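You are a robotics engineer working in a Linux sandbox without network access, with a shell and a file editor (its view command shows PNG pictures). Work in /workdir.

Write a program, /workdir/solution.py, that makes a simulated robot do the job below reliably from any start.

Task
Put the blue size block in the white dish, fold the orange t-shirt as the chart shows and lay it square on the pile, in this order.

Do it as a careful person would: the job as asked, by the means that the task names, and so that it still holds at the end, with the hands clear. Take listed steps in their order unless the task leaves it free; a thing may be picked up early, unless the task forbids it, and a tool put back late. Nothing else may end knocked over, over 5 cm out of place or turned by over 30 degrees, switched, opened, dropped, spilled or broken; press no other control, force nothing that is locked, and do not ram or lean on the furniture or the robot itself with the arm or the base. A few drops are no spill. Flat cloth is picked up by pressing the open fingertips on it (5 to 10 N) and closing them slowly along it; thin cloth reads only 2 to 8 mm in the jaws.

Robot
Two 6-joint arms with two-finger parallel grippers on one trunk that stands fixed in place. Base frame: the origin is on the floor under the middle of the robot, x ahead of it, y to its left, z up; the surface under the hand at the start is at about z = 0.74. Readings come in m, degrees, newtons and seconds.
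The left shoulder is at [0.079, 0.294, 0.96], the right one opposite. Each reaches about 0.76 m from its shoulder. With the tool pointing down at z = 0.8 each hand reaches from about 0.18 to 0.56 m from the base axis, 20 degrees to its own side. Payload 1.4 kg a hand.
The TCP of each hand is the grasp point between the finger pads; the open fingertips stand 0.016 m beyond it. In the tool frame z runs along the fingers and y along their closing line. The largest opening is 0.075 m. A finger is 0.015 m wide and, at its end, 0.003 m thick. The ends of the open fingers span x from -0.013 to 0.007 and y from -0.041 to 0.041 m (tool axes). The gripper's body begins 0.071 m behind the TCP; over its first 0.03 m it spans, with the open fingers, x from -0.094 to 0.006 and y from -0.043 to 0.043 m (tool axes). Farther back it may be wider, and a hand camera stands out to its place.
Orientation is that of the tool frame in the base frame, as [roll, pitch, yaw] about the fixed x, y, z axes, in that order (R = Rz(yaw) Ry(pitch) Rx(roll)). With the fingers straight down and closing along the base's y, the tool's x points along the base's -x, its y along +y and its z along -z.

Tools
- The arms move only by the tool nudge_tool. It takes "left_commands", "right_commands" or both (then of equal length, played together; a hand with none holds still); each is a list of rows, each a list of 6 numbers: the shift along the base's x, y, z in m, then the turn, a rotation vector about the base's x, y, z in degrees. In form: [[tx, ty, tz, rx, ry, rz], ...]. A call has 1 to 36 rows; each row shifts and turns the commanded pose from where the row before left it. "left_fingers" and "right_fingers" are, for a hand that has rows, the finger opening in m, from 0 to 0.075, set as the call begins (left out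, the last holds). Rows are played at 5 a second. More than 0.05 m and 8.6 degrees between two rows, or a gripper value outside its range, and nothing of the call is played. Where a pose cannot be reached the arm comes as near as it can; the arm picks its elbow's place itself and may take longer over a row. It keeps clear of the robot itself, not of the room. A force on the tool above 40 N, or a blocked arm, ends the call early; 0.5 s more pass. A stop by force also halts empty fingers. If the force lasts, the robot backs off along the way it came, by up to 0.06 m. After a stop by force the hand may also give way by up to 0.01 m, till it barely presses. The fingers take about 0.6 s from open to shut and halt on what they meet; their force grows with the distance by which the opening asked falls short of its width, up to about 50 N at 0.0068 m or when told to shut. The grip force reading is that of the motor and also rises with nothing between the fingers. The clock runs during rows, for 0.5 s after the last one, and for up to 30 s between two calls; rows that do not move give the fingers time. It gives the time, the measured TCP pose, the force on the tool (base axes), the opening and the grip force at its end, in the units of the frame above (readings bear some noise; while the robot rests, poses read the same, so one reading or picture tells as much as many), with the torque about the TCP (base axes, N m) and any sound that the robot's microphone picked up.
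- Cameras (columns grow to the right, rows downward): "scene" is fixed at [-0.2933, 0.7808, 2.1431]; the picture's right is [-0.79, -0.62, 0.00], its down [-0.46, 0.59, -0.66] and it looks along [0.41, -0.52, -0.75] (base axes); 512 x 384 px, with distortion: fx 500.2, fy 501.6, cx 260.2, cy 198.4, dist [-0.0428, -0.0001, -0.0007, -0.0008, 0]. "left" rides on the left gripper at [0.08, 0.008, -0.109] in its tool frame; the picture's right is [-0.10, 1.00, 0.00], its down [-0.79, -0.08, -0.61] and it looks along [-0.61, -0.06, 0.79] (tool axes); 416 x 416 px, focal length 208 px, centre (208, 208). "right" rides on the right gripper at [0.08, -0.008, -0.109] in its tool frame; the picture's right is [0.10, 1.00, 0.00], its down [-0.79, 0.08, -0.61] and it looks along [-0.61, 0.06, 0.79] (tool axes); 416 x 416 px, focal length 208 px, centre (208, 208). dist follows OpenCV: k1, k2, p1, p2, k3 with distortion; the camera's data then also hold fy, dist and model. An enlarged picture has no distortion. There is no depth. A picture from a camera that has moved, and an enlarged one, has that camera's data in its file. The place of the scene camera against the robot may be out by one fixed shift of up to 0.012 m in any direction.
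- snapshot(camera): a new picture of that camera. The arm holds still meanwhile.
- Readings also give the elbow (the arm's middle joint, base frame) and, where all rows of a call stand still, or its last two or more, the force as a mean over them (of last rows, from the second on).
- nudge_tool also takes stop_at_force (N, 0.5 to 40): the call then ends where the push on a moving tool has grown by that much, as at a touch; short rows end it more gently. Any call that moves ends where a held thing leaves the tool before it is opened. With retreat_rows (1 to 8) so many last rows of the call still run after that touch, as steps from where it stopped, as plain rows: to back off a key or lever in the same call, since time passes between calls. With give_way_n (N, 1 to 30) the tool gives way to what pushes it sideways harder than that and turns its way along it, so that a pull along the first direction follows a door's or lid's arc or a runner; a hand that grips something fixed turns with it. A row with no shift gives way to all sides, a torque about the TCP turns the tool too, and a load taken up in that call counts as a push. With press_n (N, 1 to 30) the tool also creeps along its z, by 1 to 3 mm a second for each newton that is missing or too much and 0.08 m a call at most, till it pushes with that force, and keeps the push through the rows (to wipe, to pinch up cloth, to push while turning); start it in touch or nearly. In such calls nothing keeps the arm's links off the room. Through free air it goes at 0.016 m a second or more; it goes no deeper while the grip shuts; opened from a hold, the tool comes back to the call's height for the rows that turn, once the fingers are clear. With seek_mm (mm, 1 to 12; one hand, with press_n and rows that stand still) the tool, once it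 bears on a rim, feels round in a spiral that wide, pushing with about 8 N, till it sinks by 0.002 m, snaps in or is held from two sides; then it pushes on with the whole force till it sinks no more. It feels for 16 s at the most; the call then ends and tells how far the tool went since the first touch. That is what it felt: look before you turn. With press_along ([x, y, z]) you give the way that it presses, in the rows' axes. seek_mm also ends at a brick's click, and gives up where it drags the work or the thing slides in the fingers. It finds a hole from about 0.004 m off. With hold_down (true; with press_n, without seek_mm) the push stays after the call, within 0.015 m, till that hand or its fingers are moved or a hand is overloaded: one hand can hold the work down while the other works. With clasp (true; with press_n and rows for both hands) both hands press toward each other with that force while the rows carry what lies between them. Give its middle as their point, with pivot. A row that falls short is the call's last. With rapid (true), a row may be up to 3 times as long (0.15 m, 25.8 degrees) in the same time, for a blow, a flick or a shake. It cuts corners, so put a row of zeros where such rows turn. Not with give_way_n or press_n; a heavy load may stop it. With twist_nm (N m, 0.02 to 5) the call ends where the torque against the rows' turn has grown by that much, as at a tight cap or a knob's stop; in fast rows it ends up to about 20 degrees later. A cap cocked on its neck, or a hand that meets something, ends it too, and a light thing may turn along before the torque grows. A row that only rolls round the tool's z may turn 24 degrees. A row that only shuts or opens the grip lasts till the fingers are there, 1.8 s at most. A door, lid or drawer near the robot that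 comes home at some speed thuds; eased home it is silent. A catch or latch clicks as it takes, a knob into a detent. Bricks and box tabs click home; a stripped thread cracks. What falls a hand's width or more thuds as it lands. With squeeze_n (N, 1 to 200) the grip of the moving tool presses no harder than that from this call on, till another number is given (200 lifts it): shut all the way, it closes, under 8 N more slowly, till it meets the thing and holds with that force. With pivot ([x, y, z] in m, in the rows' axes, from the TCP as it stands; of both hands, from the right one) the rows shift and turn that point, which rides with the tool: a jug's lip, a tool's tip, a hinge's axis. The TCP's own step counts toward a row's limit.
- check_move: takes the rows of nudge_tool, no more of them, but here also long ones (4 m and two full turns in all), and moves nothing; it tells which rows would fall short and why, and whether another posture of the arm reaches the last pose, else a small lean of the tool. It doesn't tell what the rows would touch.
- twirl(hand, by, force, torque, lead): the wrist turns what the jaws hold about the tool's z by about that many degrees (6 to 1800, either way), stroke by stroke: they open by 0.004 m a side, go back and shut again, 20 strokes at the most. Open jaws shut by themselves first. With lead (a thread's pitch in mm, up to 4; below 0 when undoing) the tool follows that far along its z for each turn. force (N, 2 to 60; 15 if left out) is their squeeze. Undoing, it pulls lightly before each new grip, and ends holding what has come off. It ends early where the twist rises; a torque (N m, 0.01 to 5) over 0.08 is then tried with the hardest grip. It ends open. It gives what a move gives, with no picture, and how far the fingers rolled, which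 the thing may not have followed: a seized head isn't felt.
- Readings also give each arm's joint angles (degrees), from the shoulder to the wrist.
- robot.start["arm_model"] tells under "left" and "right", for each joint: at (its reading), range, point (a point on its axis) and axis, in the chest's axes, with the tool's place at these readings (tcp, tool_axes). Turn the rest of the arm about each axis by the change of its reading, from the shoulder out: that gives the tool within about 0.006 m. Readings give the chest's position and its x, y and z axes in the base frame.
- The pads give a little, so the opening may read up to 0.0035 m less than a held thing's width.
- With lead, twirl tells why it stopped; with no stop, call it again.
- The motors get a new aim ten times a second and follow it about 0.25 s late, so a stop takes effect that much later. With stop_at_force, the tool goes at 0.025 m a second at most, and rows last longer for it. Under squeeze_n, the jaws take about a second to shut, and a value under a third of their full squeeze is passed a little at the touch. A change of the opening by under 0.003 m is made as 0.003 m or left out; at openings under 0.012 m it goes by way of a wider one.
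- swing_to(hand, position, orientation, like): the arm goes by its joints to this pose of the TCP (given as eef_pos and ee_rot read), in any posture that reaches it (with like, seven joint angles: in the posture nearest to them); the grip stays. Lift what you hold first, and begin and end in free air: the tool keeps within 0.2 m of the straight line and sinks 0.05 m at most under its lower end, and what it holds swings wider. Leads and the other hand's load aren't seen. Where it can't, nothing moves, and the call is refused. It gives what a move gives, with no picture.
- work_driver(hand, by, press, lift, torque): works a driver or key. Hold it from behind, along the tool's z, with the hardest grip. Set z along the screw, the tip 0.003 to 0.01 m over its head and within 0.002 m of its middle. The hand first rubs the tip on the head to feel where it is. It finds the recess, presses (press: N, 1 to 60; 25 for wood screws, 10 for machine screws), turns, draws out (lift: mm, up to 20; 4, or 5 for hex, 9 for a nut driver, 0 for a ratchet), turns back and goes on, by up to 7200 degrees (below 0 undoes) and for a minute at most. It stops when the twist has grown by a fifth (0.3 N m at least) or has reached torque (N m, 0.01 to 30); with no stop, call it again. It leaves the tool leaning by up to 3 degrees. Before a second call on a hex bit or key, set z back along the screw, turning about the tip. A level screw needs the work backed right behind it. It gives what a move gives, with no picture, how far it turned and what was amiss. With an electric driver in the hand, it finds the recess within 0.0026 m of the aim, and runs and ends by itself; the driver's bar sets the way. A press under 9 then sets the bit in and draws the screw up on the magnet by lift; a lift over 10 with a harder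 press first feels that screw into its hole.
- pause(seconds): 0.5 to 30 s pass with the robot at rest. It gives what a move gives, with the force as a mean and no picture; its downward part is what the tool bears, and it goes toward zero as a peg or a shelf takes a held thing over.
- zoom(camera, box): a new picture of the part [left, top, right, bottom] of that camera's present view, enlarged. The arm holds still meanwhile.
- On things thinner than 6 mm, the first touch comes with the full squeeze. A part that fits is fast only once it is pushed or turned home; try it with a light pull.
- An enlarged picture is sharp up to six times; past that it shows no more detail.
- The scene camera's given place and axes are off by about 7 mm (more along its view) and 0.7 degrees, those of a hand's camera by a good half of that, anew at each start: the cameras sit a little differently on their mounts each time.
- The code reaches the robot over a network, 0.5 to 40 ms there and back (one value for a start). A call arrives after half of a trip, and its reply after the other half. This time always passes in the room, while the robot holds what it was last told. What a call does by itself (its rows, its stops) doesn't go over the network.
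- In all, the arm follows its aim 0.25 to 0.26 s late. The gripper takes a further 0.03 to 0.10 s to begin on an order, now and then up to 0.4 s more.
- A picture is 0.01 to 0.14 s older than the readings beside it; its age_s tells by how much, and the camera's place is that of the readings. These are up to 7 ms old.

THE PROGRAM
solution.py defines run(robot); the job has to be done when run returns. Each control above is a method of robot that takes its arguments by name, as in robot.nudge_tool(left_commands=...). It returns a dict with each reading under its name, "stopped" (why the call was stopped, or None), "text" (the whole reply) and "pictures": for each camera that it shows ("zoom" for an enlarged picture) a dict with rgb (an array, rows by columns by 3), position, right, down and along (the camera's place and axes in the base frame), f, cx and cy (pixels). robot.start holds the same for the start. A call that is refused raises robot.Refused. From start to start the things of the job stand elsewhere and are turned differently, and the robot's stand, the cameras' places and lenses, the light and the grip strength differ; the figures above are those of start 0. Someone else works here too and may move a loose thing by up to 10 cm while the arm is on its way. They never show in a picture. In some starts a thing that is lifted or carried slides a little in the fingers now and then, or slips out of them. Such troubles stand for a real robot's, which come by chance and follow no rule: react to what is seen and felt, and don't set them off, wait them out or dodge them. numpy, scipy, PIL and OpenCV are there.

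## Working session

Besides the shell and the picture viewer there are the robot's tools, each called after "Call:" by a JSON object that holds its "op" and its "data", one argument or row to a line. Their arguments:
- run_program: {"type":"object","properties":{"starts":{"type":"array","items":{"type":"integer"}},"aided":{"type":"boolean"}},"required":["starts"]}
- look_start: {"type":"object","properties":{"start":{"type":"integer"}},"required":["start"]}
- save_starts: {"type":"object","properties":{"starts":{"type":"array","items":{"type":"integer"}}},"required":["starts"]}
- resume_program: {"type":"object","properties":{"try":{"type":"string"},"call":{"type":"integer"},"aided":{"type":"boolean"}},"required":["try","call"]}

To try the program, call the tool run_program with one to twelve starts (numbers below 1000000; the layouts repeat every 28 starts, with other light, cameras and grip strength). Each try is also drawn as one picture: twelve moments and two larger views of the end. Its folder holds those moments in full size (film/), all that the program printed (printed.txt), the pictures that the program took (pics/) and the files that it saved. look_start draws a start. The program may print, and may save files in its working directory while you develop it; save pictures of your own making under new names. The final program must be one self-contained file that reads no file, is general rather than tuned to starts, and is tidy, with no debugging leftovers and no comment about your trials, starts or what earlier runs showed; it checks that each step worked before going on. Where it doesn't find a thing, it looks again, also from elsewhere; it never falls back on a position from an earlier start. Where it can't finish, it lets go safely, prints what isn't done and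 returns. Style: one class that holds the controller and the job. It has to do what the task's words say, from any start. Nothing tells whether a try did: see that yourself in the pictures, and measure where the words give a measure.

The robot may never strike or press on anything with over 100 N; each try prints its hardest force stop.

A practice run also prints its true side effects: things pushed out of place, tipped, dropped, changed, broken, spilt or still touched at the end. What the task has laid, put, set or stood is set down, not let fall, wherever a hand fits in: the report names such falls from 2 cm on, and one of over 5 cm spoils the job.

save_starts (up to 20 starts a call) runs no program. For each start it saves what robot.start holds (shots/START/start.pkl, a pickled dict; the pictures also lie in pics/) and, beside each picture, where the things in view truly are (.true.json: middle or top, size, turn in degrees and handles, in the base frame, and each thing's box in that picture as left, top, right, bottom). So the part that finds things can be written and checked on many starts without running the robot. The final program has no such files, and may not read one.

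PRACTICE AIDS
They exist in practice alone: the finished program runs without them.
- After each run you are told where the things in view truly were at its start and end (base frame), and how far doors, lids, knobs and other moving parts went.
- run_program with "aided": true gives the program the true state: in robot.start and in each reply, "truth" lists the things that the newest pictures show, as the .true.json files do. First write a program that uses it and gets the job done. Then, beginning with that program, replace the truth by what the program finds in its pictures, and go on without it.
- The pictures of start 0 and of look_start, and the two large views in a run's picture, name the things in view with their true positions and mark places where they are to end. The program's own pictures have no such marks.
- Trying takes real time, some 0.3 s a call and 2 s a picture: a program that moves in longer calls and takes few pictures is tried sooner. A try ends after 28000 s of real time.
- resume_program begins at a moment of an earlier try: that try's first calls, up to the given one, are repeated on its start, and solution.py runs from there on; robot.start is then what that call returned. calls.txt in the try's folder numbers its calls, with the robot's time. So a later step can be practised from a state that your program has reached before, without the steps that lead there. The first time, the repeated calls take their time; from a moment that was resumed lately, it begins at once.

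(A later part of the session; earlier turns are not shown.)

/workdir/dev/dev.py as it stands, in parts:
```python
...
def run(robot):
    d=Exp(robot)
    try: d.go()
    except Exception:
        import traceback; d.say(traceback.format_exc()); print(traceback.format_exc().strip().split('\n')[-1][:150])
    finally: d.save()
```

```bash
cd /workdir && cat src/d_job.py
```

```text
    def overview(self, x, y):
        """The cells that the shirt covers, seen from three places around (x, y)."""
        self.pictures = []
        for dx, dy in ((-0.19, -0.05), (0.0, 0.0), (-0.1, 0.14)):
            self.move(({"left": (at((x + dx, y + dy), 0.29), pointing(0)), "right": PARKED["right"]}, 0.25),
                      fingers={hand: WIDE for hand in HANDS if self.opening[hand] != WIDE}, rest=1)
            self.pictures.append(self.snap("left"))
        return find_cloth(self.pictures, self.pile)

    def search(self, name, finder, pictures):
        """What a finder finds in these pictures or, failing that, in new ones from all around."""
        found = finder(pictures)
        for shift in (0.0, 0.03):
            if found is None:
                found = finder(self.survey(shift))
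        if found is None:
            raise Trouble(f"the {name} was not found")
        return found

    def track(self, name, finder, look, last):
        """Where a thing is now: looks at where it was last seen, till two sightings agree."""
        for _ in range(4):
            seen = self.search(name, finder, look(last))
            if np.linalg.norm(seen.origin - last.origin) < 0.02:
                return seen
            last = seen
        raise Trouble(f"the {name} was not seen twice in one place")

    def note_pile(self, pile):
        self.pile = pile
        self.obstacles["pile"] = (at(pile.origin, 0), pile.yaw, PILE * [0.5, 0.5, 1] + [0.005, 0.007, 0])
        self.hem_y = max(rectangle(pile.origin, pile.yaw, *PILE[:2])[:, 1].max() + 0.07, 0.0)

    def take_stock(self):
        """Learn the arms' errors, and find the table's edge and the pile. Returns the pictures."""
        pictures = self.survey()
        if not self.calibrate(pictures):
            pictures += self.survey(0.03)
            if not self.calibrate(pictures):
                raise Trouble("the cameras could not be calibrated")
        pictures = [self.corrected(picture) for picture in pictures]
        self.edge = self.search("table's edge", find_table_edge, pictures)
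        self.note_pile(self.search("pile", find_pile, pictures))
        return pictures

    # ------------------------------------------------------------ the block

    def lift_off(self, hands, opening, sweep=None, height=0.09):
        """Open the fingers, brush them out of the cloth by a sweep for each hand, and rise."""
        sweep = {hand: np.r_[(sweep or {}).get(hand, (0, 0)), 0] for hand in hands}
        legs = [({hand: (self.aim[hand][0] + sweep[hand] + rise * UP, self.aim[hand][1]) for hand in hands}, speed)
                for rise, speed in ((0, 0.1), (height, 0.25))]
        self.move(*legs, fingers={hand: opening for hand in hands}, wait=1)

    def look_around(self, thing):
        """Two pictures of a thing from the right hand."""
        return [self.look_at("right", at(thing.origin, thing.height + 0.02), outward("right", thing.origin) + aside,
                             np.interp(np.linalg.norm(thing.origin - shoulder("right")[:2]), (0.3, 0.6), (5, 35)), 0.27)
                for aside in (20, -20)]

    def pick_block(self, block, lean):
        """Take the block by its ends. Returns the tool's axes in the block's own frame, or None."""
        def over(height):
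            return {"right": (at(block.origin, block.height + height), pointing(block.yaw, lean))}

        self.move((over(0.09), 0.25), (over(0.04), 0.12), (over(0.007), 0.05), rest=1)
        self.move(fingers={"right": 0.0})
        if abs(self.gap("right") - BLOCK[1]) > 0.008:
            self.lift_off(["right"], WIDE)
            return None
        held = turn(np.radians(-block.yaw) * UP) @ self.true_pose("right")[1]
        self.move((over(0.08), 0.15))
        return held

    def put_block(self, dish, held):
        """Set the held block down in the middle of the dish."""
        def over(height):
            return {"right": (at(dish.origin, height), turn(np.radians(dish.yaw) * UP) @ held)}

        self.move((over(0.1), 0.2), (over(0.045), 0.12), rest=1)
        self.move((over(0.008), 0.03), rest=1)
        self.move((over(0.11), 0.15), fingers={"right": WIDE}, wait=3)

    def move_block(self, pictures):
        self.park("left")
        dish, block = self.search("dish", find_dish, pictures), self.search("block", find_block, pictures)
        for _ in range(5):
            block = self.track("block", find_block, self.look_around, block)
            there = self.level_tools(right=(at(dish.origin, 0.01), pointing(dish.yaw)))["right"]
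            held = self.pick_block(block, min(np.degrees(np.arccos(-there[2, 2])), 35))
            if held is None:
                continue
            dish = self.track("dish", find_dish, self.look_around, dish)
            if self.gap("right") > BLOCK[0] / 2:
                self.put_block(dish, held)
            else:
                self.lift_off(["right"], WIDE, height=0.02)
            pictures = self.look_around(dish)
            dish, block = self.search("dish", find_dish, pictures), self.search("block", find_block, pictures)
            if block.height < PILE[2] and (np.abs(dish.uv(block.origin)) < (DISH - BLOCK)[1::-1] / 2).all():
                return
        raise Trouble("the block is not in the dish")

    # ------------------------------------------------------------ handling cloth

    def pinch(self, spots, opening, depth=0.007, support=0.0):
        """Press the open fingertips on the cloth at {hand: (place, axes)} and close them. Returns the tools' axes."""
        tools = self.level_tools(**{hand: (at(xy, support), axes) for hand, (xy, axes) in spots.items()})

        def over(height):
            return {hand: (at(spots[hand][0], support + height), tools[hand]) for hand in spots}

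        self.move((over(0.07), 0.25), (over(0.022), 0.15), (over(-0.007), 0.03), fingers=dict.fromkeys(spots, opening))
        touch = {hand: self.true_pose(hand)[0][2] for hand in spots}
        pressed = {hand: (np.r_[spots[hand][0], touch[hand] - depth], tools[hand]) for hand in spots}
        if depth < 0.005:
            self.move((over(0.015), 0.1), (pressed, 0.03))
        self.move((pressed, 0.05), fingers=dict.fromkeys(spots, 0.0), rest=2)
        return tools

    def holds(self, *hands):
        return all(self.gap(hand) > 0.0012 for hand in hands)

    def carry(self, *legs, **options):
        """A move of hands that hold cloth, and must still hold it afterwards."""
        stopped = self.move(*legs, **options)
        if not self.holds(*[hand for hand in HANDS if self.opening[hand] == 0]):
            raise Trouble("the shirt slipped out of the fingers")
        if stopped:
            raise Trouble(f"a move with the shirt was stopped: {stopped}")

    def take(self, find_spots, opening, **options):
        """Pinch the cloth at the spots that a look finds, till each hand holds it. Returns the spots and the tools."""
        for attempt in range(3):
            spots = find_spots()
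            tools = self.pinch(spots, opening + 0.005 * attempt, **options)
            if self.holds(*spots):
                return {hand: spots[hand][0] for hand in spots}, tools
            self.lift_off(spots, opening)
        raise Trouble("the shirt could not be pinched")

    # ------------------------------------------------------------ spreading

    def cuff_in(self, pictures):
        return find_cuff(find_cloth(pictures, self.pile))

    def sleeve_spot(self):
        def look(cuff):
            return [self.look_at("left", at((max(cuff.origin[0], 0.2), cuff.origin[1]), 0), cuff.yaw, -10, 0.3)]

        self.cuff = self.track("sleeve", self.cuff_in, look, self.cuff)
        return {"left": (self.cuff.place([-0.026, 0.03]), pointing(self.cuff.yaw))}

    def hem_spot(self):
        """The end of the shirt that trails farthest from the left hand."""
        x = self.aim["left"][0][0]
        for y in (0.01, -0.04):
            cloth = find_cloth(self.look(right=(at((x - 0.02, self.hem_y + y), 0.205), pointing(60, 30))), self.pile)
            if cloth.any():
                outline = WORK_PLACE.outline(cloth)
                far = np.linalg.norm(outline - self.aim["left"][0][:2], axis=1)
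                tip = outline[far > far.max() - 0.005].mean(0)
                near = WORK_PLACE.places[cloth & (np.linalg.norm(WORK_PLACE.places - tip, axis=-1) < 0.06)]
                return {"right": (tip + 0.022 * unit(near.mean(0) - tip), pointing(outward("right", tip)))}
        raise Trouble("the shirt's hem was not found")

    def shake_out(self):
        """Hang the shirt from a sleeve, draw it out, and lay it down stretched from that sleeve to the far hem corner."""
        self.park("right")
        self.take(self.sleeve_spot, 0.035)
        x, y = max(0.38, self.edge + 0.14), self.hem_y - 0.1

        def left(dy, height):
            return {"left": (at((x, y + dy), height), pointing(0))}, 0.25

        self.carry(({"left": (at(self.aim["left"][0], 0.135), pointing(0))}, 0.25), left(0.1, 0.535), left(0, 0.595), rest=2)
        self.carry(left(0.1, 0.515), left(0.22, 0.465), left(0.36, 0.365), left(0.56, 0.185))
        self.take(self.hem_spot, 0.035)

        def both(place, yaw, span, height):
            return {"right": (at(place, height), pointing(50)),
                    "left": (at(place + span * heading(yaw), height), pointing(yaw - 70))}

        end = np.array([max(self.edge + 0.095, 0.345), self.hem_y + np.interp(self.hem_y, (0.07, 0.13), (0.06, 0.02))])
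        start = np.array([max(end[0] - 0.14, 0.2), end[1] + 0.15])
        self.carry((both(np.array([0.33, end[1] + 0.02]), 88, 0.42, 0.265), 0.25),
                   (both(np.array([0.28, end[1] + 0.04]), 88, 0.53, 0.4), 0.2))
        span = np.linalg.norm(self.true_pose("left")[0] - self.true_pose("right")[0]) - 0.005
        self.carry((both(start, 88, span, 0.4), 0.2), (both(start, 88, span, 0.335), 0.15), rest=1)
        self.carry(*[(both(start + share * (end - start), 88 - 40 * share, span, height), 0.25)
                     for share, height in ((0.2, 0.285), (0.5, 0.205), (0.8, 0.095), (1, 0.02))])
        self.lift_off(["left"], WIDE, height=0.12)

    def look_at_shirt(self):
        cloth = self.overview(*self.shirt.place([-0.01, 0.24]))
        self.shirt = fit_pattern(WORK_PLACE.outline(cloth)[::2], self.shirt)
        return self.shirt, cloth

    def open_flap(self):
        """Take the hem corner that lies folded over the diagonal, turn it over, and draw the shirt flat by both corners."""
        near, near_tool = self.aim["right"]
        guess = Frame(near[:2] + [-0.013, 0.305], 0)

        def corner_spot():
            corner = find_flap_corner(self.look(left=(at(guess.origin + [0.01, 0], 0.13), pointing(0))), guess)
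            return {"left": (corner.place([0.016, 0.019]), pointing(-42))}

        spots, tools = self.take(corner_spot, 0.03, depth=0.003)
        self.shirt = Frame((0.48, self.hem_y - 0.015), 90)
        corners = {hand: self.shirt.place([0.148 * SIDE[hand], 0.015]) for hand in HANDS}
        starts, tools["right"] = {"left": spots["left"], "right": near[:2]}, near_tool

        def both(share, height, drawn):
            goals = {"left": corners["left"] + [0, 0.05 * (1 - drawn)], "right": corners["right"]}
            shares = {"left": share, "right": drawn}
            return {hand: (at(starts[hand] + shares[hand] * (goals[hand] - starts[hand]), height if hand == "left" else 0.02),
                           tools[hand]) for hand in HANDS}, 0.15

        self.carry(both(0.08, 0.06, 0), both(0.45, 0.11, 0), both(0.8, 0.07, 0), both(1, 0.03, 0.2), both(1, 0.014, 1))
        self.lift_off(HANDS, WIDE, height=0.12)

    # ------------------------------------------------------------ folding

    def side_spots(self, shirt, cloth, side):
        """Where to take one side of the shirt, near hem corner and sleeve tip, as (u, v) with u counted outward."""
        uv = shirt.uv(WORK_PLACE.places[cloth & (WORK_PLACE.places[..., 0] > max(self.edge, 0.175))]) * [side, 1]
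        hem, sleeve = uv[uv[:, 1] < 0.1], uv[uv[:, 1] > 0.2]
        if min(len(hem), len(sleeve)) == 0:
            raise Trouble("the shirt does not lie spread")
        return {"right": hem[(hem @ [1, -0.7]).argmax()] + [-0.012, 0.018],
                "left": sleeve[(sleeve @ [1, 0.2]).argmax()] + [-0.022, 0]}

    def fold_side(self, shirt, side, goal):
        """Fold in the near (-1) or far (1) side, having drawn the shirt to the goal frame."""
        grips = {}

        def find_spots():
            nonlocal shirt
            cloth = self.cloth if not grips else self.overview(*shirt.place([0, 0.24]))
            grips.update(self.side_spots(shirt, cloth, side))
            places = {hand: shirt.place(grips[hand] * [side, 1]) for hand in HANDS}
            return {hand: (places[hand], pointing(outward(hand, places[hand]), 25) if side > 0
                           else pointing(shirt.yaw - 90 - 90 * SIDE[hand])) for hand in HANDS}

        places, tools = self.take(find_spots, 0.035)
        if goal is not shirt:
            self.carry(({hand: (at(places[hand], 0.014), tools[hand]) for hand in HANDS}, 0.1),
                       ({hand: (at(goal.place(grips[hand] * [side, 1]), 0.014), tools[hand]) for hand in HANDS}, 0.15))
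        (hem_u, hem_v), (sleeve_u, sleeve_v) = grips["right"], grips["left"]
        lands = {"right": np.array([2 * 0.089 - hem_u, hem_v]),
                 "left": np.array([2 * 0.098 - sleeve_u - 0.45 * (sleeve_v - 0.34), 0.335])}

        def swung(hand, share):
            uv = grips[hand] + (lands[hand] - grips[hand]) * (1 - np.cos(np.pi * share)) / 2
            height = 0.002 + 0.012 * share + 0.35 * (grips[hand] - lands[hand])[0] * np.sin(np.pi * share)
            return at(goal.place(uv * [side, 1]), height), tools[hand]

        self.carry(*[({hand: swung(hand, share) for hand in HANDS}, 0.2) for share in np.arange(1, 7) / 6])
        self.lift_off(HANDS, 0.03, {"right": -side * 0.03 * goal.axes[0]})

    def smooth_corner(self, shirt):
        """Stroke a turned-over far hem corner flat."""
        start, end = shirt.place([0.035, 0.045]), shirt.place([0.19, 0.045])
        axes = self.level_tools(right=(at(end, 0.005), pointing(shirt.yaw - 90, 25)))["right"]
        self.move(*[({"right": (at(place, height), axes), "left": PARKED["left"]}, speed) for place, height, speed in
                    ((start, 0.085, 0.25), (start, 0.025, 0.15), (start, 0.006, 0.04), (end, 0.006, 0.08), (end, 0.085, 0.25))],
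                  fingers={"right": 0.045})

    def fold_near_side(self):
        shirt, self.cloth = self.look_at_shirt()
        self.shirt = Frame((0.405 - 0.25 * self.hem_y, self.hem_y - 0.015), 88 - 60 * self.hem_y)
        self.fold_side(shirt, -1, self.shirt)

    def fold_far_side(self):
        goal = self.shirt
        self.cloth = self.overview(*goal.place([0.03, 0.24]))
        if self.cloth[WORK_PLACE.fill(goal.place([(0.12, 0.02), (0.16, 0.02), (0.16, 0.12), (0.12, 0.12)]))].mean() < 0.85:
            self.smooth_corner(goal)
            self.cloth = self.overview(*goal.place([0.03, 0.24]))
        self.fold_side(goal, 1, goal)

    def take_end(self, guess, half_span, opening, left_yaw):
        """Take the lower end of the folded shirt with both hands. Returns its frame, its length and the tools' axes."""
        seen = {}

        def find_spots():
            cloth = self.overview(*guess.place([0.01, 0.22]))
            frame, seen["width"], seen["length"] = fit_band(WORK_PLACE.places[cloth], guess.yaw)
            seen["frame"], across = frame, frame.yaw - 90
            tools = {"right": leaning(frame.yaw, 12) @ pointing(across + 10, 20),
                     "left": leaning(frame.yaw, 8) @ pointing(across + left_yaw)}
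            return {hand: (frame.place([half_span * SIDE[hand], 0.017]), tools[hand]) for hand in HANDS}

        tools = self.take(find_spots, opening, depth=0.01)[1]
        return seen["frame"], seen["length"], tools

    def fold_in_half(self):
        strip, length, tools = self.take_end(self.shirt, 0.066, 0.052, -10)

        def both(v, height):
            return {hand: (at(strip.place([0.069 * SIDE[hand], v]), height), tools[hand]) for hand in HANDS}, 0.15

        crease_y = np.clip(self.hem_y - 0.025, 0.0, 0.065)
        self.carry(both(-0.02, 0.075), both(crease_y - 0.14 - strip.origin[1], 0.175), rest=1)
        collar = self.collar_of(strip)
        crease = collar - 0.246
        way = length - 0.291
        self.carry(both(crease - 0.02, 0.175), both(crease + 0.45 * way, 0.145), both(crease + 0.8 * way, 0.075),
                   both(crease + way, 0.028))
        self.lift_off(HANDS, 0.02, dict.fromkeys(HANDS, 0.055 * strip.axes[1]))
        self.shirt = Frame(strip.place([0, crease]), strip.yaw)

    def collar_of(self, strip):
        uv = strip.uv(WORK_PLACE.places[find_cloth([self.snap("right")], self.pile, 0.008)])
        return uv[np.abs(uv[:, 0]) < 0.08, 1].max()

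    def look_at_pile(self):
        return [self.look(right=(at(self.pile.origin + shift, 0.29), pointing(yaw)), left=PARKED["left"])[0]
                for shift, yaw in (((0.0, 0.0), 0), ((-0.1, 0.08), 0), ((-0.06, -0.08), 15))]

    def stack(self):
        """Lift the folded shirt by its crease, turn it, and lay it face up on the pile, collar first."""
        self.note_pile(self.search("pile", find_pile, self.look_at_pile()))
        half_span = 0.075
        packet, length, tools = self.take_end(self.shirt, half_span, 0.048, -40)
        goal = Frame(self.pile.place([0, -PILE[0] / 2]), self.pile.yaw)
        last = {"left": pointing(goal.yaw + 35), "right": pointing(goal.yaw + 60)}

        def both(v, height):
            return {hand: (at(packet.place([half_span * SIDE[hand], v]), height), tools[hand]) for hand in HANDS}, 0.15

        def turned(share):
            middle = packet.place([0, 0.06]) * (1 - share) + goal.place([0, 0.265]) * share
            across = half_span * heading((packet.yaw - 90) * (1 - share) + (goal.yaw + 90) * share)
            return {hand: (at(middle + SIDE[hand] * across, 0.3), self.between((middle, tools[hand]), (middle, last[hand]), share)[1])
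                    for hand in HANDS}, 0.15

        def over_pile(v, height):
            return {hand: (at(goal.place([-half_span * SIDE[hand], v]), height), last[hand]) for hand in HANDS}, 0.12

        self.carry(both(0.02, 0.085), both(0.04, 0.185), both(0.06, 0.3))
        self.carry(*[turned(share) for share in (0.25, 0.5, 0.75, 1)], rest=3)
        self.carry(over_pile(0.255, 0.265), over_pile(0.2, 0.23), over_pile(0.135, 0.175), over_pile(0.085, 0.105),
                   over_pile(0.065, 0.06))
        self.lift_off(HANDS, 0.03, dict.fromkeys(HANDS, -0.01 * goal.axes[1]))

    def work(self):
        pictures = self.take_stock()
        self.move_block(pictures)
        self.cuff = self.search("sleeve", self.cuff_in, pictures)
        for step in (self.shake_out, self.open_flap, self.fold_near_side, self.fold_far_side, self.fold_in_half, self.stack):
            step()
        self.look_at_pile()
```

```bash
cd /workdir && cat src/b_see.py src/b_things.py
```

```text
# ---------------------------------------------------------------- what the pictures show

def colours(picture):
    """The red, green and blue of a picture, without its camera's colour cast."""
    rgb = cv2.GaussianBlur(picture["rgb"].astype(np.float32), (0, 0), 0.6) + 4
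    grey = (free_view(picture) > 0) & (rgb.min(2) > 0.6 * rgb.max(2)) & (rgb.max(2) > 70)
    if grey.sum() > 2000:
        rgb = rgb / np.median(rgb[grey] / rgb[grey].mean(1, keepdims=True), axis=0)
    return np.moveaxis(rgb, 2, 0)


def excess(first, second, full):
    return np.clip((first - second) / (first + second) / full, 0, 1).astype(np.float32)


def orangeness(picture):
    red, green, blue = colours(picture)
    return excess(red, np.maximum(green, blue), 0.24)


def blueness(picture):
    red, green, blue = colours(picture)
    return excess(blue, np.maximum(red, green) + 8, 0.24)


def brightness(picture):
    return np.log(cv2.GaussianBlur(picture["rgb"].astype(np.float32).mean(2), (0, 0), 0.7) + 12)


def layers(pictures, grid, height, measure):
    """A measure of each picture, laid out on the grid at this height over the table; masked where it is hidden."""
    free = [255 * cv2.erode(free_view(picture), np.ones((7, 7), np.uint8), borderValue=0) for picture in pictures]
    return np.ma.array([grid.warp(picture, measure(picture), height) for picture in pictures],
                       mask=[grid.warp(picture, view, height) < 250 for picture, view in zip(pictures, free)])


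def sharpness(pictures, grid, height):
    """How large each cell of the grid shows in each picture."""
    cameras = np.array([picture["position"] for picture in pictures])[:, None, None]
    above = cameras[..., 2] - TABLE - height
    return above / np.hypot(np.linalg.norm(grid.places - cameras[..., :2], axis=-1), above) ** 3


def plan_view(pictures, grid, height, measure=orangeness):
    """A measure laid out on the grid, each cell from the pictures that see it best; 0 where none does."""
    return np.ma.average(layers(pictures, grid, height, measure), 0, sharpness(pictures, grid, height) ** 4).filled(0)


def rectangle(centre, yaw, length, width):
    along, across = heading(yaw) * length / 2, heading(yaw + 90) * width / 2
    return np.asarray(centre)[:2] + np.array([along + across, along - across, -along - across, -along + across])


def largest_patch(mask):
    labels, count = ndimage.label(mask)
    return labels == np.bincount(labels.ravel())[1:].argmax() + 1 if count else mask


class Frame:
    """Places on a garment: u across it, v from its lower end toward the collar, which lies at the bearing yaw."""

    def __init__(self, origin, yaw, height=0.0):
        self.origin, self.yaw, self.height = np.array(origin, float), float(yaw), height
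        self.axes = np.array([heading(yaw - 90), heading(yaw)])

    def place(self, uv):
        return self.origin + np.asarray(uv, float) @ self.axes

    def uv(self, places):
        return (np.asarray(places, float)[..., :2] - self.origin) @ self.axes.T


# Half of the spread shirt: hem, armpit, cuff, shoulder, neck and collar.
HALF_PATTERN = np.array([(0.168, 0.0), (0.171, 0.28), (0.2, 0.257), (0.255, 0.34), (0.152, 0.437),
                         (0.066, 0.471), (0.056, 0.484), (0.03, 0.475)])
PATTERN = np.r_[HALF_PATTERN, HALF_PATTERN[::-1] * [-1, 1]]
LENGTH = HALF_PATTERN[:, 1].max()


def signed_distance(grid, mask):
    """For each cell, how far it lies outside the mask."""
    return grid.step * (ndimage.distance_transform_edt(~mask) - ndimage.distance_transform_edt(mask))


def fit_pattern(outline, guess):
    """The frame of the spread shirt that has this outline; turned-over edges count little."""
    grid = Grid((-0.4, 0.4), (-0.15, 0.65), 0.002)
    outside = signed_distance(grid, grid.fill(PATTERN))

    def cost(x):
        miss = grid.read(outside, Frame(x[:2] / 100, x[2]).uv(outline)) / 0.005
        return np.where(miss > 0, np.hypot(miss, 1) - 1, 0.4 * np.log1p(miss ** 2)).mean()

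    start = np.r_[guess.origin * 100, guess.yaw]
    x = minimize(cost, start, method="Nelder-Mead", options={"initial_simplex": start + 3 * np.eye(4, 3)}).x
    return Frame(x[:2] / 100, x[2])


def fit_band(places, yaw):
    """The frame, width and length of a folded garment that covers these places, its collar near the bearing yaw."""
    frame = Frame(places.mean(0), yaw)
    for _ in range(3):
        u, v = frame.uv(places).T
        levels = np.linspace(v.min() + 0.03, v.max() - 0.05, 16)
        sides = np.array([(u[near].min(), u[near].max()) for near in np.abs(v - levels[:, None]) < 0.003])
        slope, middle = np.polyfit(levels, sides.mean(1), 1)
        frame = Frame(frame.place([middle, 0]), frame.yaw - np.degrees(np.arctan(slope)))
    u, v = frame.uv(places).T
    end = np.median([v[np.abs(u - across) < 0.003].min() for across in np.linspace(-0.06, 0.06, 9)])
    return Frame(frame.place([0, end]), frame.yaw), np.median(np.diff(sides)), v.max() - end


def mean_over(image, grid, outline):
    """For each cell, the image's mean over an outline that is given from that cell."""
    reach = grid.step * np.ceil(np.abs(outline).max() / grid.step + 1)
    kernel = Grid((-reach - grid.step, reach), (-reach - grid.step, reach), grid.step).fill(outline).astype(np.float32)
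    return cv2.filter2D(image.astype(np.float32), -1, kernel / kernel.sum(), borderType=cv2.BORDER_CONSTANT)


def best_frame(grid, score, yaws):
    """The frame in which a score, given for all cells at each yaw, is highest; and that score."""
    for _ in range(2):
        scores = np.array([score(yaw) for yaw in yaws])
        k, row, column = np.unravel_index(scores.argmax(), scores.shape)
        frame = Frame(grid.places[row, column], yaws[k])
        yaws = frame.yaw + np.arange(-4, 4.1)
    return frame, scores.max()


def around(place, reach, step=0.002):
    return Grid((place[0] - reach, place[0] + reach), (place[1] - reach, place[1] + reach), step)


WORK_PLACE = Grid((0.12, 0.85), (-0.5, 0.7), 0.002)
BLOCK = np.array([0.034, 0.06, 0.02])           # the size of each thing: ahead, across and up
DISH = np.array([0.082, 0.117, 0.02])
PILE = np.array([0.232, 0.196, 0.041])
CUFF = 0.095


def find_table_edge(pictures):
    """The x from which on the table is free, or None."""
    grid = Grid((0.05, 0.4), (-0.25, 0.4), 0.002)
    shades = layers(pictures, grid, 0, brightness)
    steps = np.ma.median(np.ma.median(np.abs(shades[:, 2:] - shades[:, :-2]), 0), 1).filled(0)
    return grid.places[1 + np.argmax(steps > 0.5 * steps.max()), 0, 0] if steps.max() > 0.06 else None


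def find_pile(pictures, grid=WORK_PLACE):
    """The middle of the pile and the bearing of its collars, or None."""
    coloured = layers(pictures, grid, 0.032, lambda picture: cv2.morphologyEx(
        orangeness(picture) + blueness(picture), cv2.MORPH_CLOSE, np.ones((5, 5))))
    solid = ndimage.binary_fill_holes(ndimage.binary_closing(coloured.min(0).filled(0) > 0.5, iterations=3))

    def score(yaw):
        inner, outer = (mean_over(solid, grid, rectangle((0, 0), yaw, *PILE[:2] + more)) for more in (-0.02, 0.02))
        return inner - 0.35 * outer

    pile, _ = best_frame(grid, score, np.arange(-48, 49, 6))
    if solid[grid.fill(rectangle(pile.origin, pile.yaw, *PILE[:2]))].mean() < 0.8:
        return None
    solid &= grid.fill(rectangle(pile.origin, pile.yaw, *PILE[:2] + 0.024))
    frame, _, length = fit_band(grid.places[solid], pile.yaw)
    return Frame(frame.place([0, PILE[0] / 2]), frame.yaw)


def bright_lines(pictures, grid, height, measure):
    """For each cell, from -1 to 1, how much a thin line there is brighter than what lies beside it."""
    shades = layers(pictures, grid, height, measure).filled(np.nan)
    lines = ndimage.gaussian_filter(shades, (0, 0.8, 0.8)) - ndimage.gaussian_filter(shades, (0, 2, 2), truncate=2.5)
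    return np.ma.average(np.ma.masked_invalid(np.tanh(lines / 0.04)), 0, sharpness(pictures, grid, height) ** 2).filled(0)


def find_dish(pictures):
    """The frame of the dish, or None. Its rim shows as a bright line on all sides, its near foot as a dark one."""
    def uncoloured(picture):
        coloured = ndimage.binary_dilation(blueness(picture) + orangeness(picture) > 0.6, iterations=3)
        return np.where(coloured, np.nan, brightness(picture))

    grid = Grid((0.32, 0.85), (-0.5, 0.25), 0.002)
    rim, foot = (bright_lines(pictures, grid, height, uncoloured) for height in (DISH[2], 0))

    def score(yaw):
        def side(k, beyond=0.0):
            return rectangle(heading(yaw + 90 * k) * (DISH[k % 2] / 2 + beyond), yaw + 90 * k, 0.002, DISH[1 - k % 2] - 0.008)

        sides = [mean_over(rim, grid, side(k)) for k in range(4)]
        floor = mean_over(np.abs(rim), grid, rectangle((0, 0), yaw, *DISH[:2] - 0.03))
        return np.min(sides, 0) + np.mean(sides, 0) * (1 - 1.5 * mean_over(foot, grid, side(2, 0.002))) - floor

    dish, sureness = best_frame(grid, score, np.arange(-90, 90, 6))
    return dish if sureness > 0.45 else None


def blue_patch(picture):
    """The pixels of the block's outline in a picture, or None where it isn't seen whole."""
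    free = cv2.erode(free_view(picture), np.ones((5, 5), np.uint8), borderValue=0)
    patch = largest_patch(cv2.morphologyEx((blueness(picture) > 0.5) * free, cv2.MORPH_CLOSE, np.ones((3, 3))) > 0)
    if patch.sum() < 60 or (ndimage.binary_dilation(patch, iterations=2) > free).any():
        return None
    return cv2.convexHull(np.argwhere(patch)[:, ::-1].astype(np.int32))[:, 0]


def find_block(pictures):
    """The frame of the block, on the pile or on the table, or None."""
    sights = [(picture, patch) for picture in pictures for patch in [blue_patch(picture)] if patch is not None]
    if not sights:
        return None
    ways = heading(np.arange(0, 360, 22.5))

    def misses(x, support):
        corners = [at(xy, support + up) for xy in rectangle(x, x[2], *BLOCK[:2]) for up in (0, BLOCK[2])]
        return np.concatenate([(project(picture, corners) @ ways).max(0) - (patch @ ways).max(0) - 0.5
                               for picture, patch in sights])

    fits = []
    for support in (PILE[2], 0.002):
        middle = np.median([unproject(picture, patch.mean(0), support + 0.01) for picture, patch in sights], axis=0)
        fits += [(least_squares(misses, [*middle, yaw], args=[support], loss="cauchy", f_scale=2, x_scale=[1, 1, 2000]),
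                  support) for yaw in (-60, 0, 60)]
    fit, support = min(fits, key=lambda pair: pair[0].cost)
    return Frame(fit.x[:2], wrap(fit.x[2], 180), support) if np.median(np.abs(fit.fun)) < 4 else None


def find_cloth(pictures, pile, height=0.004):
    """The cells of the work place that the shirt covers."""
    box = np.array([at(xy, up) for xy in rectangle(pile.origin, pile.yaw, *PILE[:2] + 0.03) for up in (0, PILE[2])])

    def beside_pile(picture):
        orange = orangeness(picture)
        if ((box - picture["position"]) @ picture["along"]).min() > 0.02:
            cv2.fillConvexPoly(orange, cv2.convexHull(project(picture, box).astype(np.int32)), 0)
        return orange

    cloth = (plan_view(pictures, WORK_PLACE, height, beside_pile) > 0.5) & ~WORK_PLACE.fill(box[::2])
    cloth[:, WORK_PLACE.places[0, :, 1] < pile.origin[1] - 0.1] = False
    return ndimage.binary_fill_holes(largest_patch(ndimage.binary_opening(cloth, np.ones((7, 7)))))


def find_cuff(cloth):
    """The frame of a sleeve that sticks out of the heap, from the middle of its cuff inward, or None."""
    if not cloth.any():
        return None
    grid = around(WORK_PLACE.places[cloth].mean(0), 0.25)
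    cloth = WORK_PLACE.read(cloth.astype(np.float32), grid.places)

    def score(yaw):
        def share(u, v, width, length):
            return mean_over(cloth, grid, rectangle(Frame((0, 0), yaw).place([u, v]), yaw, length, width))

        beside = share(-CUFF / 2 - 0.012, 0.02, 0.016, 0.04) + share(CUFF / 2 + 0.012, 0.02, 0.016, 0.04)
        return share(0, 0.02, CUFF - 0.006, 0.04) - share(0, -0.008, CUFF, 0.016) - beside / 2

    cuff, sureness = best_frame(grid, score, np.arange(-180, 180, 8))
    return cuff if sureness > 0.75 else None


def find_flap_corner(pictures, guess):
    """The frame of the hem corner that lies on top of the shirt near the guess: u along the hem, v along the side seam."""
    grid = around(guess.origin, 0.15, 0.0015)
    dark = -bright_lines(pictures, grid, 0.012, brightness)
    unlikely = (np.linalg.norm(grid.places - guess.origin, axis=-1) / 0.07) ** 2

    def score(yaw):
        def line(u, v, width, length):
            return mean_over(dark, grid, rectangle(Frame((0, 0), yaw).place([u, v]), yaw, length, width))

        return line(0.003, 0.045, 0.003, 0.08) + line(0.04, 0.015, 0.07, 0.002) + line(0.04, 0, 0.07, 0.001) / 2 - unlikely

    return best_frame(grid, score, guess.yaw + np.arange(-8, 9, 4))[0]
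```

```bash
cd /workdir && cat dev/dev.py dev/common.py dev/e17.py; cat dry.py; cat lg.sh; cat t3.py; cat lib.py; cat emb.py; cat fake.py
```

```text
# ======================================================== development only
import pickle, time, base64
STATES=b''
np.set_printoptions(precision=3,suppress=True,linewidth=220)
class Spy:
    def __init__(s,robot): s.r=robot; s.start=robot.start; s.Refused=robot.Refused; s.n=0; s.truth={}; s.take(robot.start)
    def take(s,r):
        for t in r.get('truth') or []:
            if t['name']=='folded orange t-shirt':
                s.truth['pile' if t['centre'][2]>0.76 else 'pile0']=t
            else: s.truth[t['name']+('_top' if 'top' in t else '')]=t
    def __getattr__(s,k):
        f=getattr(s.r,k)
        def g(**kw):
            s.n+=1; r=f(**kw); s.take(r); return r
        return g
class Dev(ShirtFolder):
    def __init__(s,robot):
        s.lines=[]; s.pics=[]; s.t0=time.time(); s.tag=''
        s.states={}
        super().__init__(Spy(robot))
        s.resumed=False
        for st in (pickle.loads(base64.b64decode(STATES)) if STATES else []):
            if robot.start['time']>0 and np.linalg.norm(st['pos']-np.r_[robot.start['left_eef_pos'],robot.start['right_eef_pos']])<0.006 and abs(st['time']-robot.start['time'])<3:
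                s.__dict__.update({k:Frame(*v[1:]) if isinstance(v,tuple) and isinstance(v[0],str) else v for k,v in st['state'].items()});s.robot.truth={**st['truth'],**s.robot.truth};s.robot.n=st['n'];s.resumed=True
                if 'give' not in st['state']: s.shifts={h:s.home_shift(h,s.errors[h]) for h in HANDS};s.aim={h:s.true_pose(h) for h in HANDS}
        assert s.resumed or robot.start['time']==0
    def mark(s):
        s.states[s.robot.n]=pickle.loads(pickle.dumps(dict(state=s.state(),truth=s.robot.truth,n=s.robot.n,time=s.reading['time'],pos=np.r_[s.reading['left_eef_pos'],s.reading['right_eef_pos']])))
    def say(s,*a):
        s.lines.append(' '.join(map(str,a))); open('log.txt','w').write('\n'.join(s.lines)+'\n')
    def move(s,*legs,**kw):
        r=super().move(*legs,**kw)
        s.say(f"#{s.robot.n} t{s.reading['time']:.1f} rt{time.time()-s.t0:.0f} {s.tag}",*[f"| {h[0]} {s.true_pose(h)[0]} e{((s.read_pose(h)[0]-s.commanded[h][0])*1000).round().astype(int)} gap{s.gap(h)*1000:.1f} {s.angles(h)}" for h in HANDS],r or '',*[l for l in s.reading['text'].split('\n') if not any(k in l for k in ('mean force','_eef','_ee_','_wrist','_finger_','_grip_','_joint','_elbow','chest','time:','joints allow','stops so','truth'))][:3])
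        s.mark()
        return r
    def angles(s,h):
        R=s.true_pose(h)[1];y=R[:,1];yaw=bearing(y)-90
        return f" y{wrap(yaw):.0f} l{np.degrees(np.arctan2(R[:2,2]@heading(yaw),-R[2,2])):.0f} t{np.degrees(np.arcsin(y[2])):.0f}"+(f" OFF{off*1000:.0f}" if (off:=np.linalg.norm(s.commanded[h][0]+TIP*s.commanded[h][1][:,2]-forward_kinematics(h,inverse_kinematics(h,s.aim[h][0]-TIP*R[:,2]-s.shifts[h],R)[0]-s.errors[h][:6])[0]-TIP*s.commanded[h][1][:,2]))>0.004 else '')
    def snap(s,hand):
        p=super().snap(hand); s.keep(p); return p
    def keep(s,p):
        q={k:v for k,v in p.items() if k!='given'}
        if 'given' in p: q['given']={k:v for k,v in p['given'].items() if k!='rgb'}
        q.update(tag=s.tag,call=s.robot.n,truth=dict(s.robot.truth),errors=dict(s.errors)); s.pics.append(q); s.mark()
    def scene(s):
        s.keep(dict(s.robot.snapshot(camera='scene')['pictures']['scene'],hand='scene'))
        if 'orange t-shirt' in s.robot.truth: s.say('   ',s.tag,'truth',s.corners().round(3).tolist(),s.robot.truth['orange t-shirt'].get('lies_open'))
    def corners(s):
        t=s.robot.truth['orange t-shirt']; return np.array(t['own_corners']+[t['neck']])
    def save(s): pickle.dump(s.pics,open('pics.pkl','wb')); pickle.dump(s.states,open('states.pkl','wb'))
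    def state(s): return {k:(('Frame',v.origin,v.yaw,v.height) if isinstance(v,Frame) else v) for k,v in s.__dict__.items() if k not in("robot","reading","lines","pics","t0","states","resumed","pictures","cloth")}
def run(robot):
    d=Exp(robot)
    try: d.go()
    except Exception:
        import traceback; d.say(traceback.format_exc()); print(traceback.format_exc().strip().split('\n')[-1][:150])
    finally: d.save()
def tagged(name,tag):
    def f(s,*a,**k):
        old=s.tag;s.tag=tag(s,*a) if callable(tag) else tag
        try: return getattr(super(Com,s),name)(*a,**k)
        finally: s.tag=old;s.mark()
    return f
class Com(Dev):
    take_stock=tagged('take_stock','survey');move_block=tagged('move_block','block');pick_block=tagged('pick_block','pick');put_block=tagged('put_block','put')
    sleeve_spot=tagged('sleeve_spot','S1');hem_spot=tagged('hem_spot','tip');shake_out=tagged('shake_out','shake');open_flap=tagged('open_flap','H1')
    fold_near_side=tagged('fold_near_side','flat');fold_far_side=tagged('fold_far_side','one');fold_side=tagged('fold_side',lambda s,a,side,g:'near' if side<0 else 'far');smooth_corner=tagged('smooth_corner','plough')
    fold_in_half=tagged('fold_in_half','strip');stack=tagged('stack','packet')
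    def look_at_shirt(s):
        old=s.tag
        F,c=super().look_at_shirt();s.say('shirt',F.origin,F.yaw,'area',c.sum()*4e-6);s.tag=old;return F,c
    def look_at_pile(s):
        old=s.tag;s.tag='pile' if old=='packet' else 'done'
        P=super().look_at_pile();s.scene();s.tag=old;return P
    def overview(s,x,y):
        c=super().overview(x,y);s.tell();return c
    def tell(s):
        if 'orange t-shirt' in s.robot.truth: s.say('   ',s.tag,'truth',s.corners().round(3).tolist(),s.robot.truth['orange t-shirt'].get('lies_open'))
    def take_end(s,*a):
        r=super().take_end(*a);s.say('end',r[0].origin,r[0].yaw,r[1]);return r
    def collar_of(s,F):
        old=s.tag;s.tag='collar';v=super().collar_of(F);s.scene();s.tag=old
        s.say('collar',v,'truth',F.uv(s.corners()[4])[1]+0.011 if 'orange t-shirt' in s.robot.truth else None);return v
    def zoom(s,point,size=0.12):
        p=s.robot.snapshot(camera='scene')['pictures']['scene'];c=project(p,point);r=size*p['f']/np.linalg.norm(np.array(p['position'])-point)
        c=np.clip(c,[r*4/3,r],[511-r*4/3,383-r]);box=[int(c[0]-r*4/3),int(c[1]-r),int(c[0]+r*4/3),int(c[1]+r)]
        s.keep(dict(s.robot.zoom(camera='scene',box=box)['pictures']['zoom'],hand='zoom'))
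class Exp(Com):
    def open_flap(s):
        s.tag='laid'
        for dx,dy in ((-0.03,0.33),(0.14,0.3)): s.look(left=(at(s.aim['right'][0][:2]+[dx,dy],0.29),pointing(0)))
        s.tell();super().open_flap()
    def go(s): s.work()
import sys,os,time,re;sys.path.insert(0,'/workdir')
from fake import *
import lib
os.chdir('/tmp');S.Dev.scene=S.Com.tell=lambda s:None;S.Dev.snap=lambda s,h:None;S.Com.zoom=lambda *a:None
G=S.WORK_PLACE
for st in map(int,sys.argv[1:]):
    f=F(st);T=lib.survey([d for d in lib.SURVEYS if d.endswith(f'start{st}')][0])[1];d=S.Exp(f);t=time.time()
    fr=lambda k,o:S.Frame(T[k]['centre'][:2],S.wrap(T[k]['yaw']+o,180));edge=max(0.157,float(np.round((T['pile']['centre'][0]-0.21)/0.05)*0.05+0.02))
    S.Dev.calibrate=lambda s,P:True;S.Dev.corrected=lambda s,p:p;S.find_table_edge=lambda P:edge;S.find_pile=lambda P:fr('pile',90);S.find_dish=lambda *a:fr('white dish',90)
    S.find_block=lambda *a:fr('white dish',90) if any('put' in l for l in d.lines) else S.Frame(fr('blue size block',90).origin,fr('blue size block',90).yaw,0.041)
    S.find_cuff=lambda c:S.Frame(np.array(T['orange t-shirt']['own_corners'][3][:2])+[-0.03,-0.04],-20)
    S.Dev.gap=lambda s,h:0.06 if d.tag in('pick','put','block') else 0.003
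    xc=0.48
    def cloth(*a):
        if not hasattr(d,'shirt'): return G.fill(S.rectangle((0.38,d.hem_y+0.2),90,0.42,0.05))
        if d.tag in('laid','flat'): return G.fill(S.Frame((xc,d.hem_y),88).place(S.PATTERN))
        if d.tag=='one': return G.fill(d.shirt.place(S.PATTERN*[0.8 if not any('plough' in l for l in d.lines) else 1,1]))
        if d.tag=='strip': return G.fill(S.rectangle(d.shirt.place([0,0.24]),d.shirt.yaw,0.48,0.19))
        return G.fill(S.rectangle(d.shirt.place([0,0.122]),d.shirt.yaw,0.245,0.2))
    S.find_cloth=cloth;S.Exp.collar_of=lambda s,F:np.clip(d.hem_y-0.025,0,0.065)+0.244-F.origin[1]
    S.find_flap_corner=lambda P,g:g
    d.go();d.save();print(st,time.time()-t,f.t)
    for l in d.lines:
        m=re.search(r'CL n\d+ (-?\d+)/(-?\d+)/(-?\d+)',l)
        if os.environ.get('V') and re.search(os.environ['V'],l) or 'OFF' in l or m and min(map(int,m.groups()))<6: print(re.sub(r' e\[.*?\] gap\S*|rt\d+ ','',l))
#!/bin/sh
# lg.sh run_start regex [hand]
case "$3" in l) F='s/\| r \[[^]]*\] e\[[^]]*\] gap\S*  y\S* l\S* t\S*//';; r) F='s/\| l \[[^]]*\] e\[[^]]*\] gap\S*  y\S* l\S* t\S*//';; *) F='';; esac
echo "== $1"; grep -E "$2" /workdir/runs/$1/log.txt | sed -E "s/ t[0-9.]+ rt[0-9]+//; $F; s/ +/ /g; s/\b0\././g" | cut -c1-${W:-200}
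"""t3.py out step cols run:tags[:h] ... top views centred on the shirt"""
from lib import *
out,step,cols=sys.argv[1],float(sys.argv[2]),int(sys.argv[3]);ims=[]
for a in sys.argv[4:]:
    r,tags,*h=a.split(':');h=float(h[0]) if h else 0.005
    for d in sorted(glob.glob(f'runs/{r}' if 'start' in r else f'runs/{r}_*')):
      if not os.path.exists(d+'/pics.pkl'): continue
      A=load(d[5:])
      for tag in tags.split(','):
        P=[p for p in A if p['tag']==tag and p['hand'] in HANDS]
        if not P: continue
        P=[p for p in P if p['call']>P[-1]['call']-8]
        T=P[-1]['truth'];t=T.get('orange t-shirt')
        if h>0.03: c=find_pile(P).origin if 'pile' not in T else T['pile']['centre'];g=Grid((c[0]-.17,c[0]+.17),(c[1]-.16,c[1]+.16),step)
        else:
            m=largest_patch(ndimage.binary_opening((plan_view(P,WORK_PLACE,h)>0.5)&(WORK_PLACE.places[...,1]>-0.02),np.ones((9,9))));c=WORK_PLACE.places[m].mean(0) if m.any() else (0.45,0.2)
            rx,ry={'strip':(.15,.29),'packet':(.15,.18),'one':(.24,.29)}.get(tag,(.3,.3));g=Grid((c[0]-rx,c[0]+rx),(c[1]-ry,c[1]+ry),step)
        im=mosaic(P,g,h)
        if h>0.03 and 'pile' in T: poly(im,g,rectangle(c,T['pile']['yaw'],0.215,0.244))
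        if t:
            for n,q in zip(['H1','H2','S2','S1','N'],t['own_corners']+[t['neck']]): dot(im,g,q,name=n)
        label(im,d[5:]+' '+tag);ims.append(im)
mont(ims,cols,out)
"""offline helpers: load survey pictures with calibrated poses"""
import sys,pickle,glob,numpy as np,cv2,json,os
for f in sorted(glob.glob('/workdir/src/[a-c]*.py')): exec(open(f).read())
from mont import mont
np.set_printoptions(precision=3,suppress=True,linewidth=200)
def load(d): return pickle.load(open(f'/workdir/runs/{d}/pics.pkl','rb'))
def mosaic(P,grid,h=0.004):
    acc=np.zeros(grid.shape+(3,));best=np.zeros(grid.shape)
    for p in P:
        if p['hand'] in('scene','zoom'): continue
        free=grid.warp(p,cv2.erode(free_view(p),np.ones((5,5),np.uint8),borderValue=0)*255,h)>250
        d=np.linalg.norm(np.concatenate([grid.places,np.full(grid.shape+(1,),TABLE)],-1)-p['position'],axis=-1)
        w=free*(p['position'][2]-TABLE)/d**3
        im=grid.warp(p,p['rgb'],h);m=w>best;acc[m]=im[m];best[m]=w[m]
    return np.ascontiguousarray(acc.astype(np.uint8)[...,::-1])
def survey(d):
    A=load(d);P=[p for p in A if p['tag']=='survey' and p['hand'] in HANDS]
    later=[p for p in A if p['tag']!='survey'];E=later[0]['errors']
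    c=ShirtFolder.__new__(ShirtFolder);c.errors=E
    return [c.corrected(p) for p in P],P[-1]['truth']
def poly(im,g,pts,col=(0,255,0),closed=True): cv2.polylines(im,[np.round(g.pixel(np.array(pts))*16).astype(np.int32)],closed,col,1,cv2.LINE_AA,4)
def dot(im,g,p,col=(255,0,0),name=''):
    u=tuple(g.pixel(np.array(p)).round().astype(int).tolist());cv2.circle(im,u,2,col,-1)
    if name: cv2.putText(im,name,u,0,0.35,col,1)
def label(im,t): cv2.putText(im,t,(3,13),0,0.45,(0,200,0),1)
SURVEYS=sorted(os.path.basename(d) for d in glob.glob('/workdir/runs/024_*')+glob.glob('/workdir/runs/008_*')+glob.glob('/workdir/runs/006_*') if os.path.isdir(d))
"""emb.py run:call ... : embed saved states into solution.py for resume_program"""
import sys,pickle,base64
L=[]
for a in sys.argv[1:]:
    r,c=a.split(':');L.append(pickle.load(open(f'/workdir/runs/{r}/states.pkl','rb'))[int(c)])
s=open('/workdir/solution.py').read().replace("STATES=b''","STATES="+repr(base64.b64encode(pickle.dumps(L))))
open('/workdir/solution.py','w').write(s)
"""dry run of solution.py against a kinematic dummy"""
import pickle,sys,numpy as np,json,os
from scipy.spatial.transform import Rotation as Rot
import types
S=types.ModuleType('<run_path>');exec(compile(open('/workdir/solution.py').read(),'solution.py','exec'),S.__dict__)
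def truth(st): return [t for c in('scene','left','right') for t in json.load(open(f'/workdir/shots/{st}/pics/000_{c}.true.json'))['things']]
class F:
    class Refused(Exception): pass
    def __init__(s,st):
        s.start=pickle.load(open(f'/workdir/shots/{st}/start.pkl','rb'));s.t=0;s.cl=[];s.start['truth']=truth(st)
        s.r=dict(s.start,text='',stopped=None);s.P={h:(np.array(s.r[h+'_eef_pos']),Rot.from_euler('xyz',s.r[h+'_ee_rot'],degrees=True)) for h in S.HANDS}
    def nudge_tool(s,**k):
        s.r=dict(s.r);n=max(len(k.get(h+'_commands',[])) for h in S.HANDS);assert n<=36;c=b=j=9
        for i in range(n):
          for h in S.HANDS:
            p,R=s.P[h];r=k[h+'_commands'][i]
            assert np.linalg.norm(r[:3])<=0.05 and np.linalg.norm(r[3:])<=8.6,r
            s.P[h]=p+r[:3],Rot.from_rotvec(r[3:],degrees=True)*R
          Q={h:S.inverse_kinematics(h,s.P[h][0],s.P[h][1].as_matrix()) for h in S.HANDS};B=[S.ball_centres(h,Q[h][0]) for h in S.HANDS]
          c=min(c,(np.linalg.norm(B[0][:,None]-B[1],axis=-1)-S.RADII-S.RADII[:,None]).min())
          b=min(b,*[(S.box_distance(x,*box)-S.RADII)[:17].min() for x in B for box in S.TRUNK])
          j=min(j,*[min(Q[h][1].min(),0.17*(Q[h][0]-S.JOINT_RANGE[:,0]).min(),0.17*(S.JOINT_RANGE[:,1]-Q[h][0]).min()) for h in S.HANDS])
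        for h in S.HANDS:
            p,R=s.P[h];s.r[h+'_eef_pos']=p.tolist();s.r[h+'_ee_rot']=R.as_euler('xyz',degrees=True).tolist()
            q=np.degrees(Q[h][0]);s.r[h+'_joint angles']=[q[0],q[1],0,*q[2:]]
            if h+'_fingers' in k: s.r[h+'_finger_gap']=max(k[h+'_fingers'],0.003)
        s.cl.append((n,round(c*1000),round(b*1000),round(j*1000)))
        s.t+=n*.2+.5;s.r['time']=s.t;s.r['text']=f'CL n{n} {c*1000:.0f}/{b*1000:.0f}/{j*1000:.0f}';return s.r
    def snapshot(s,camera): return s.r
```

```bash
cd /workdir
python3 t3.py v/a.png 0.0016 4 027:laid && python3 t3.py v/b.png 0.0016 4 027:flat
```

```text
(no output)
```

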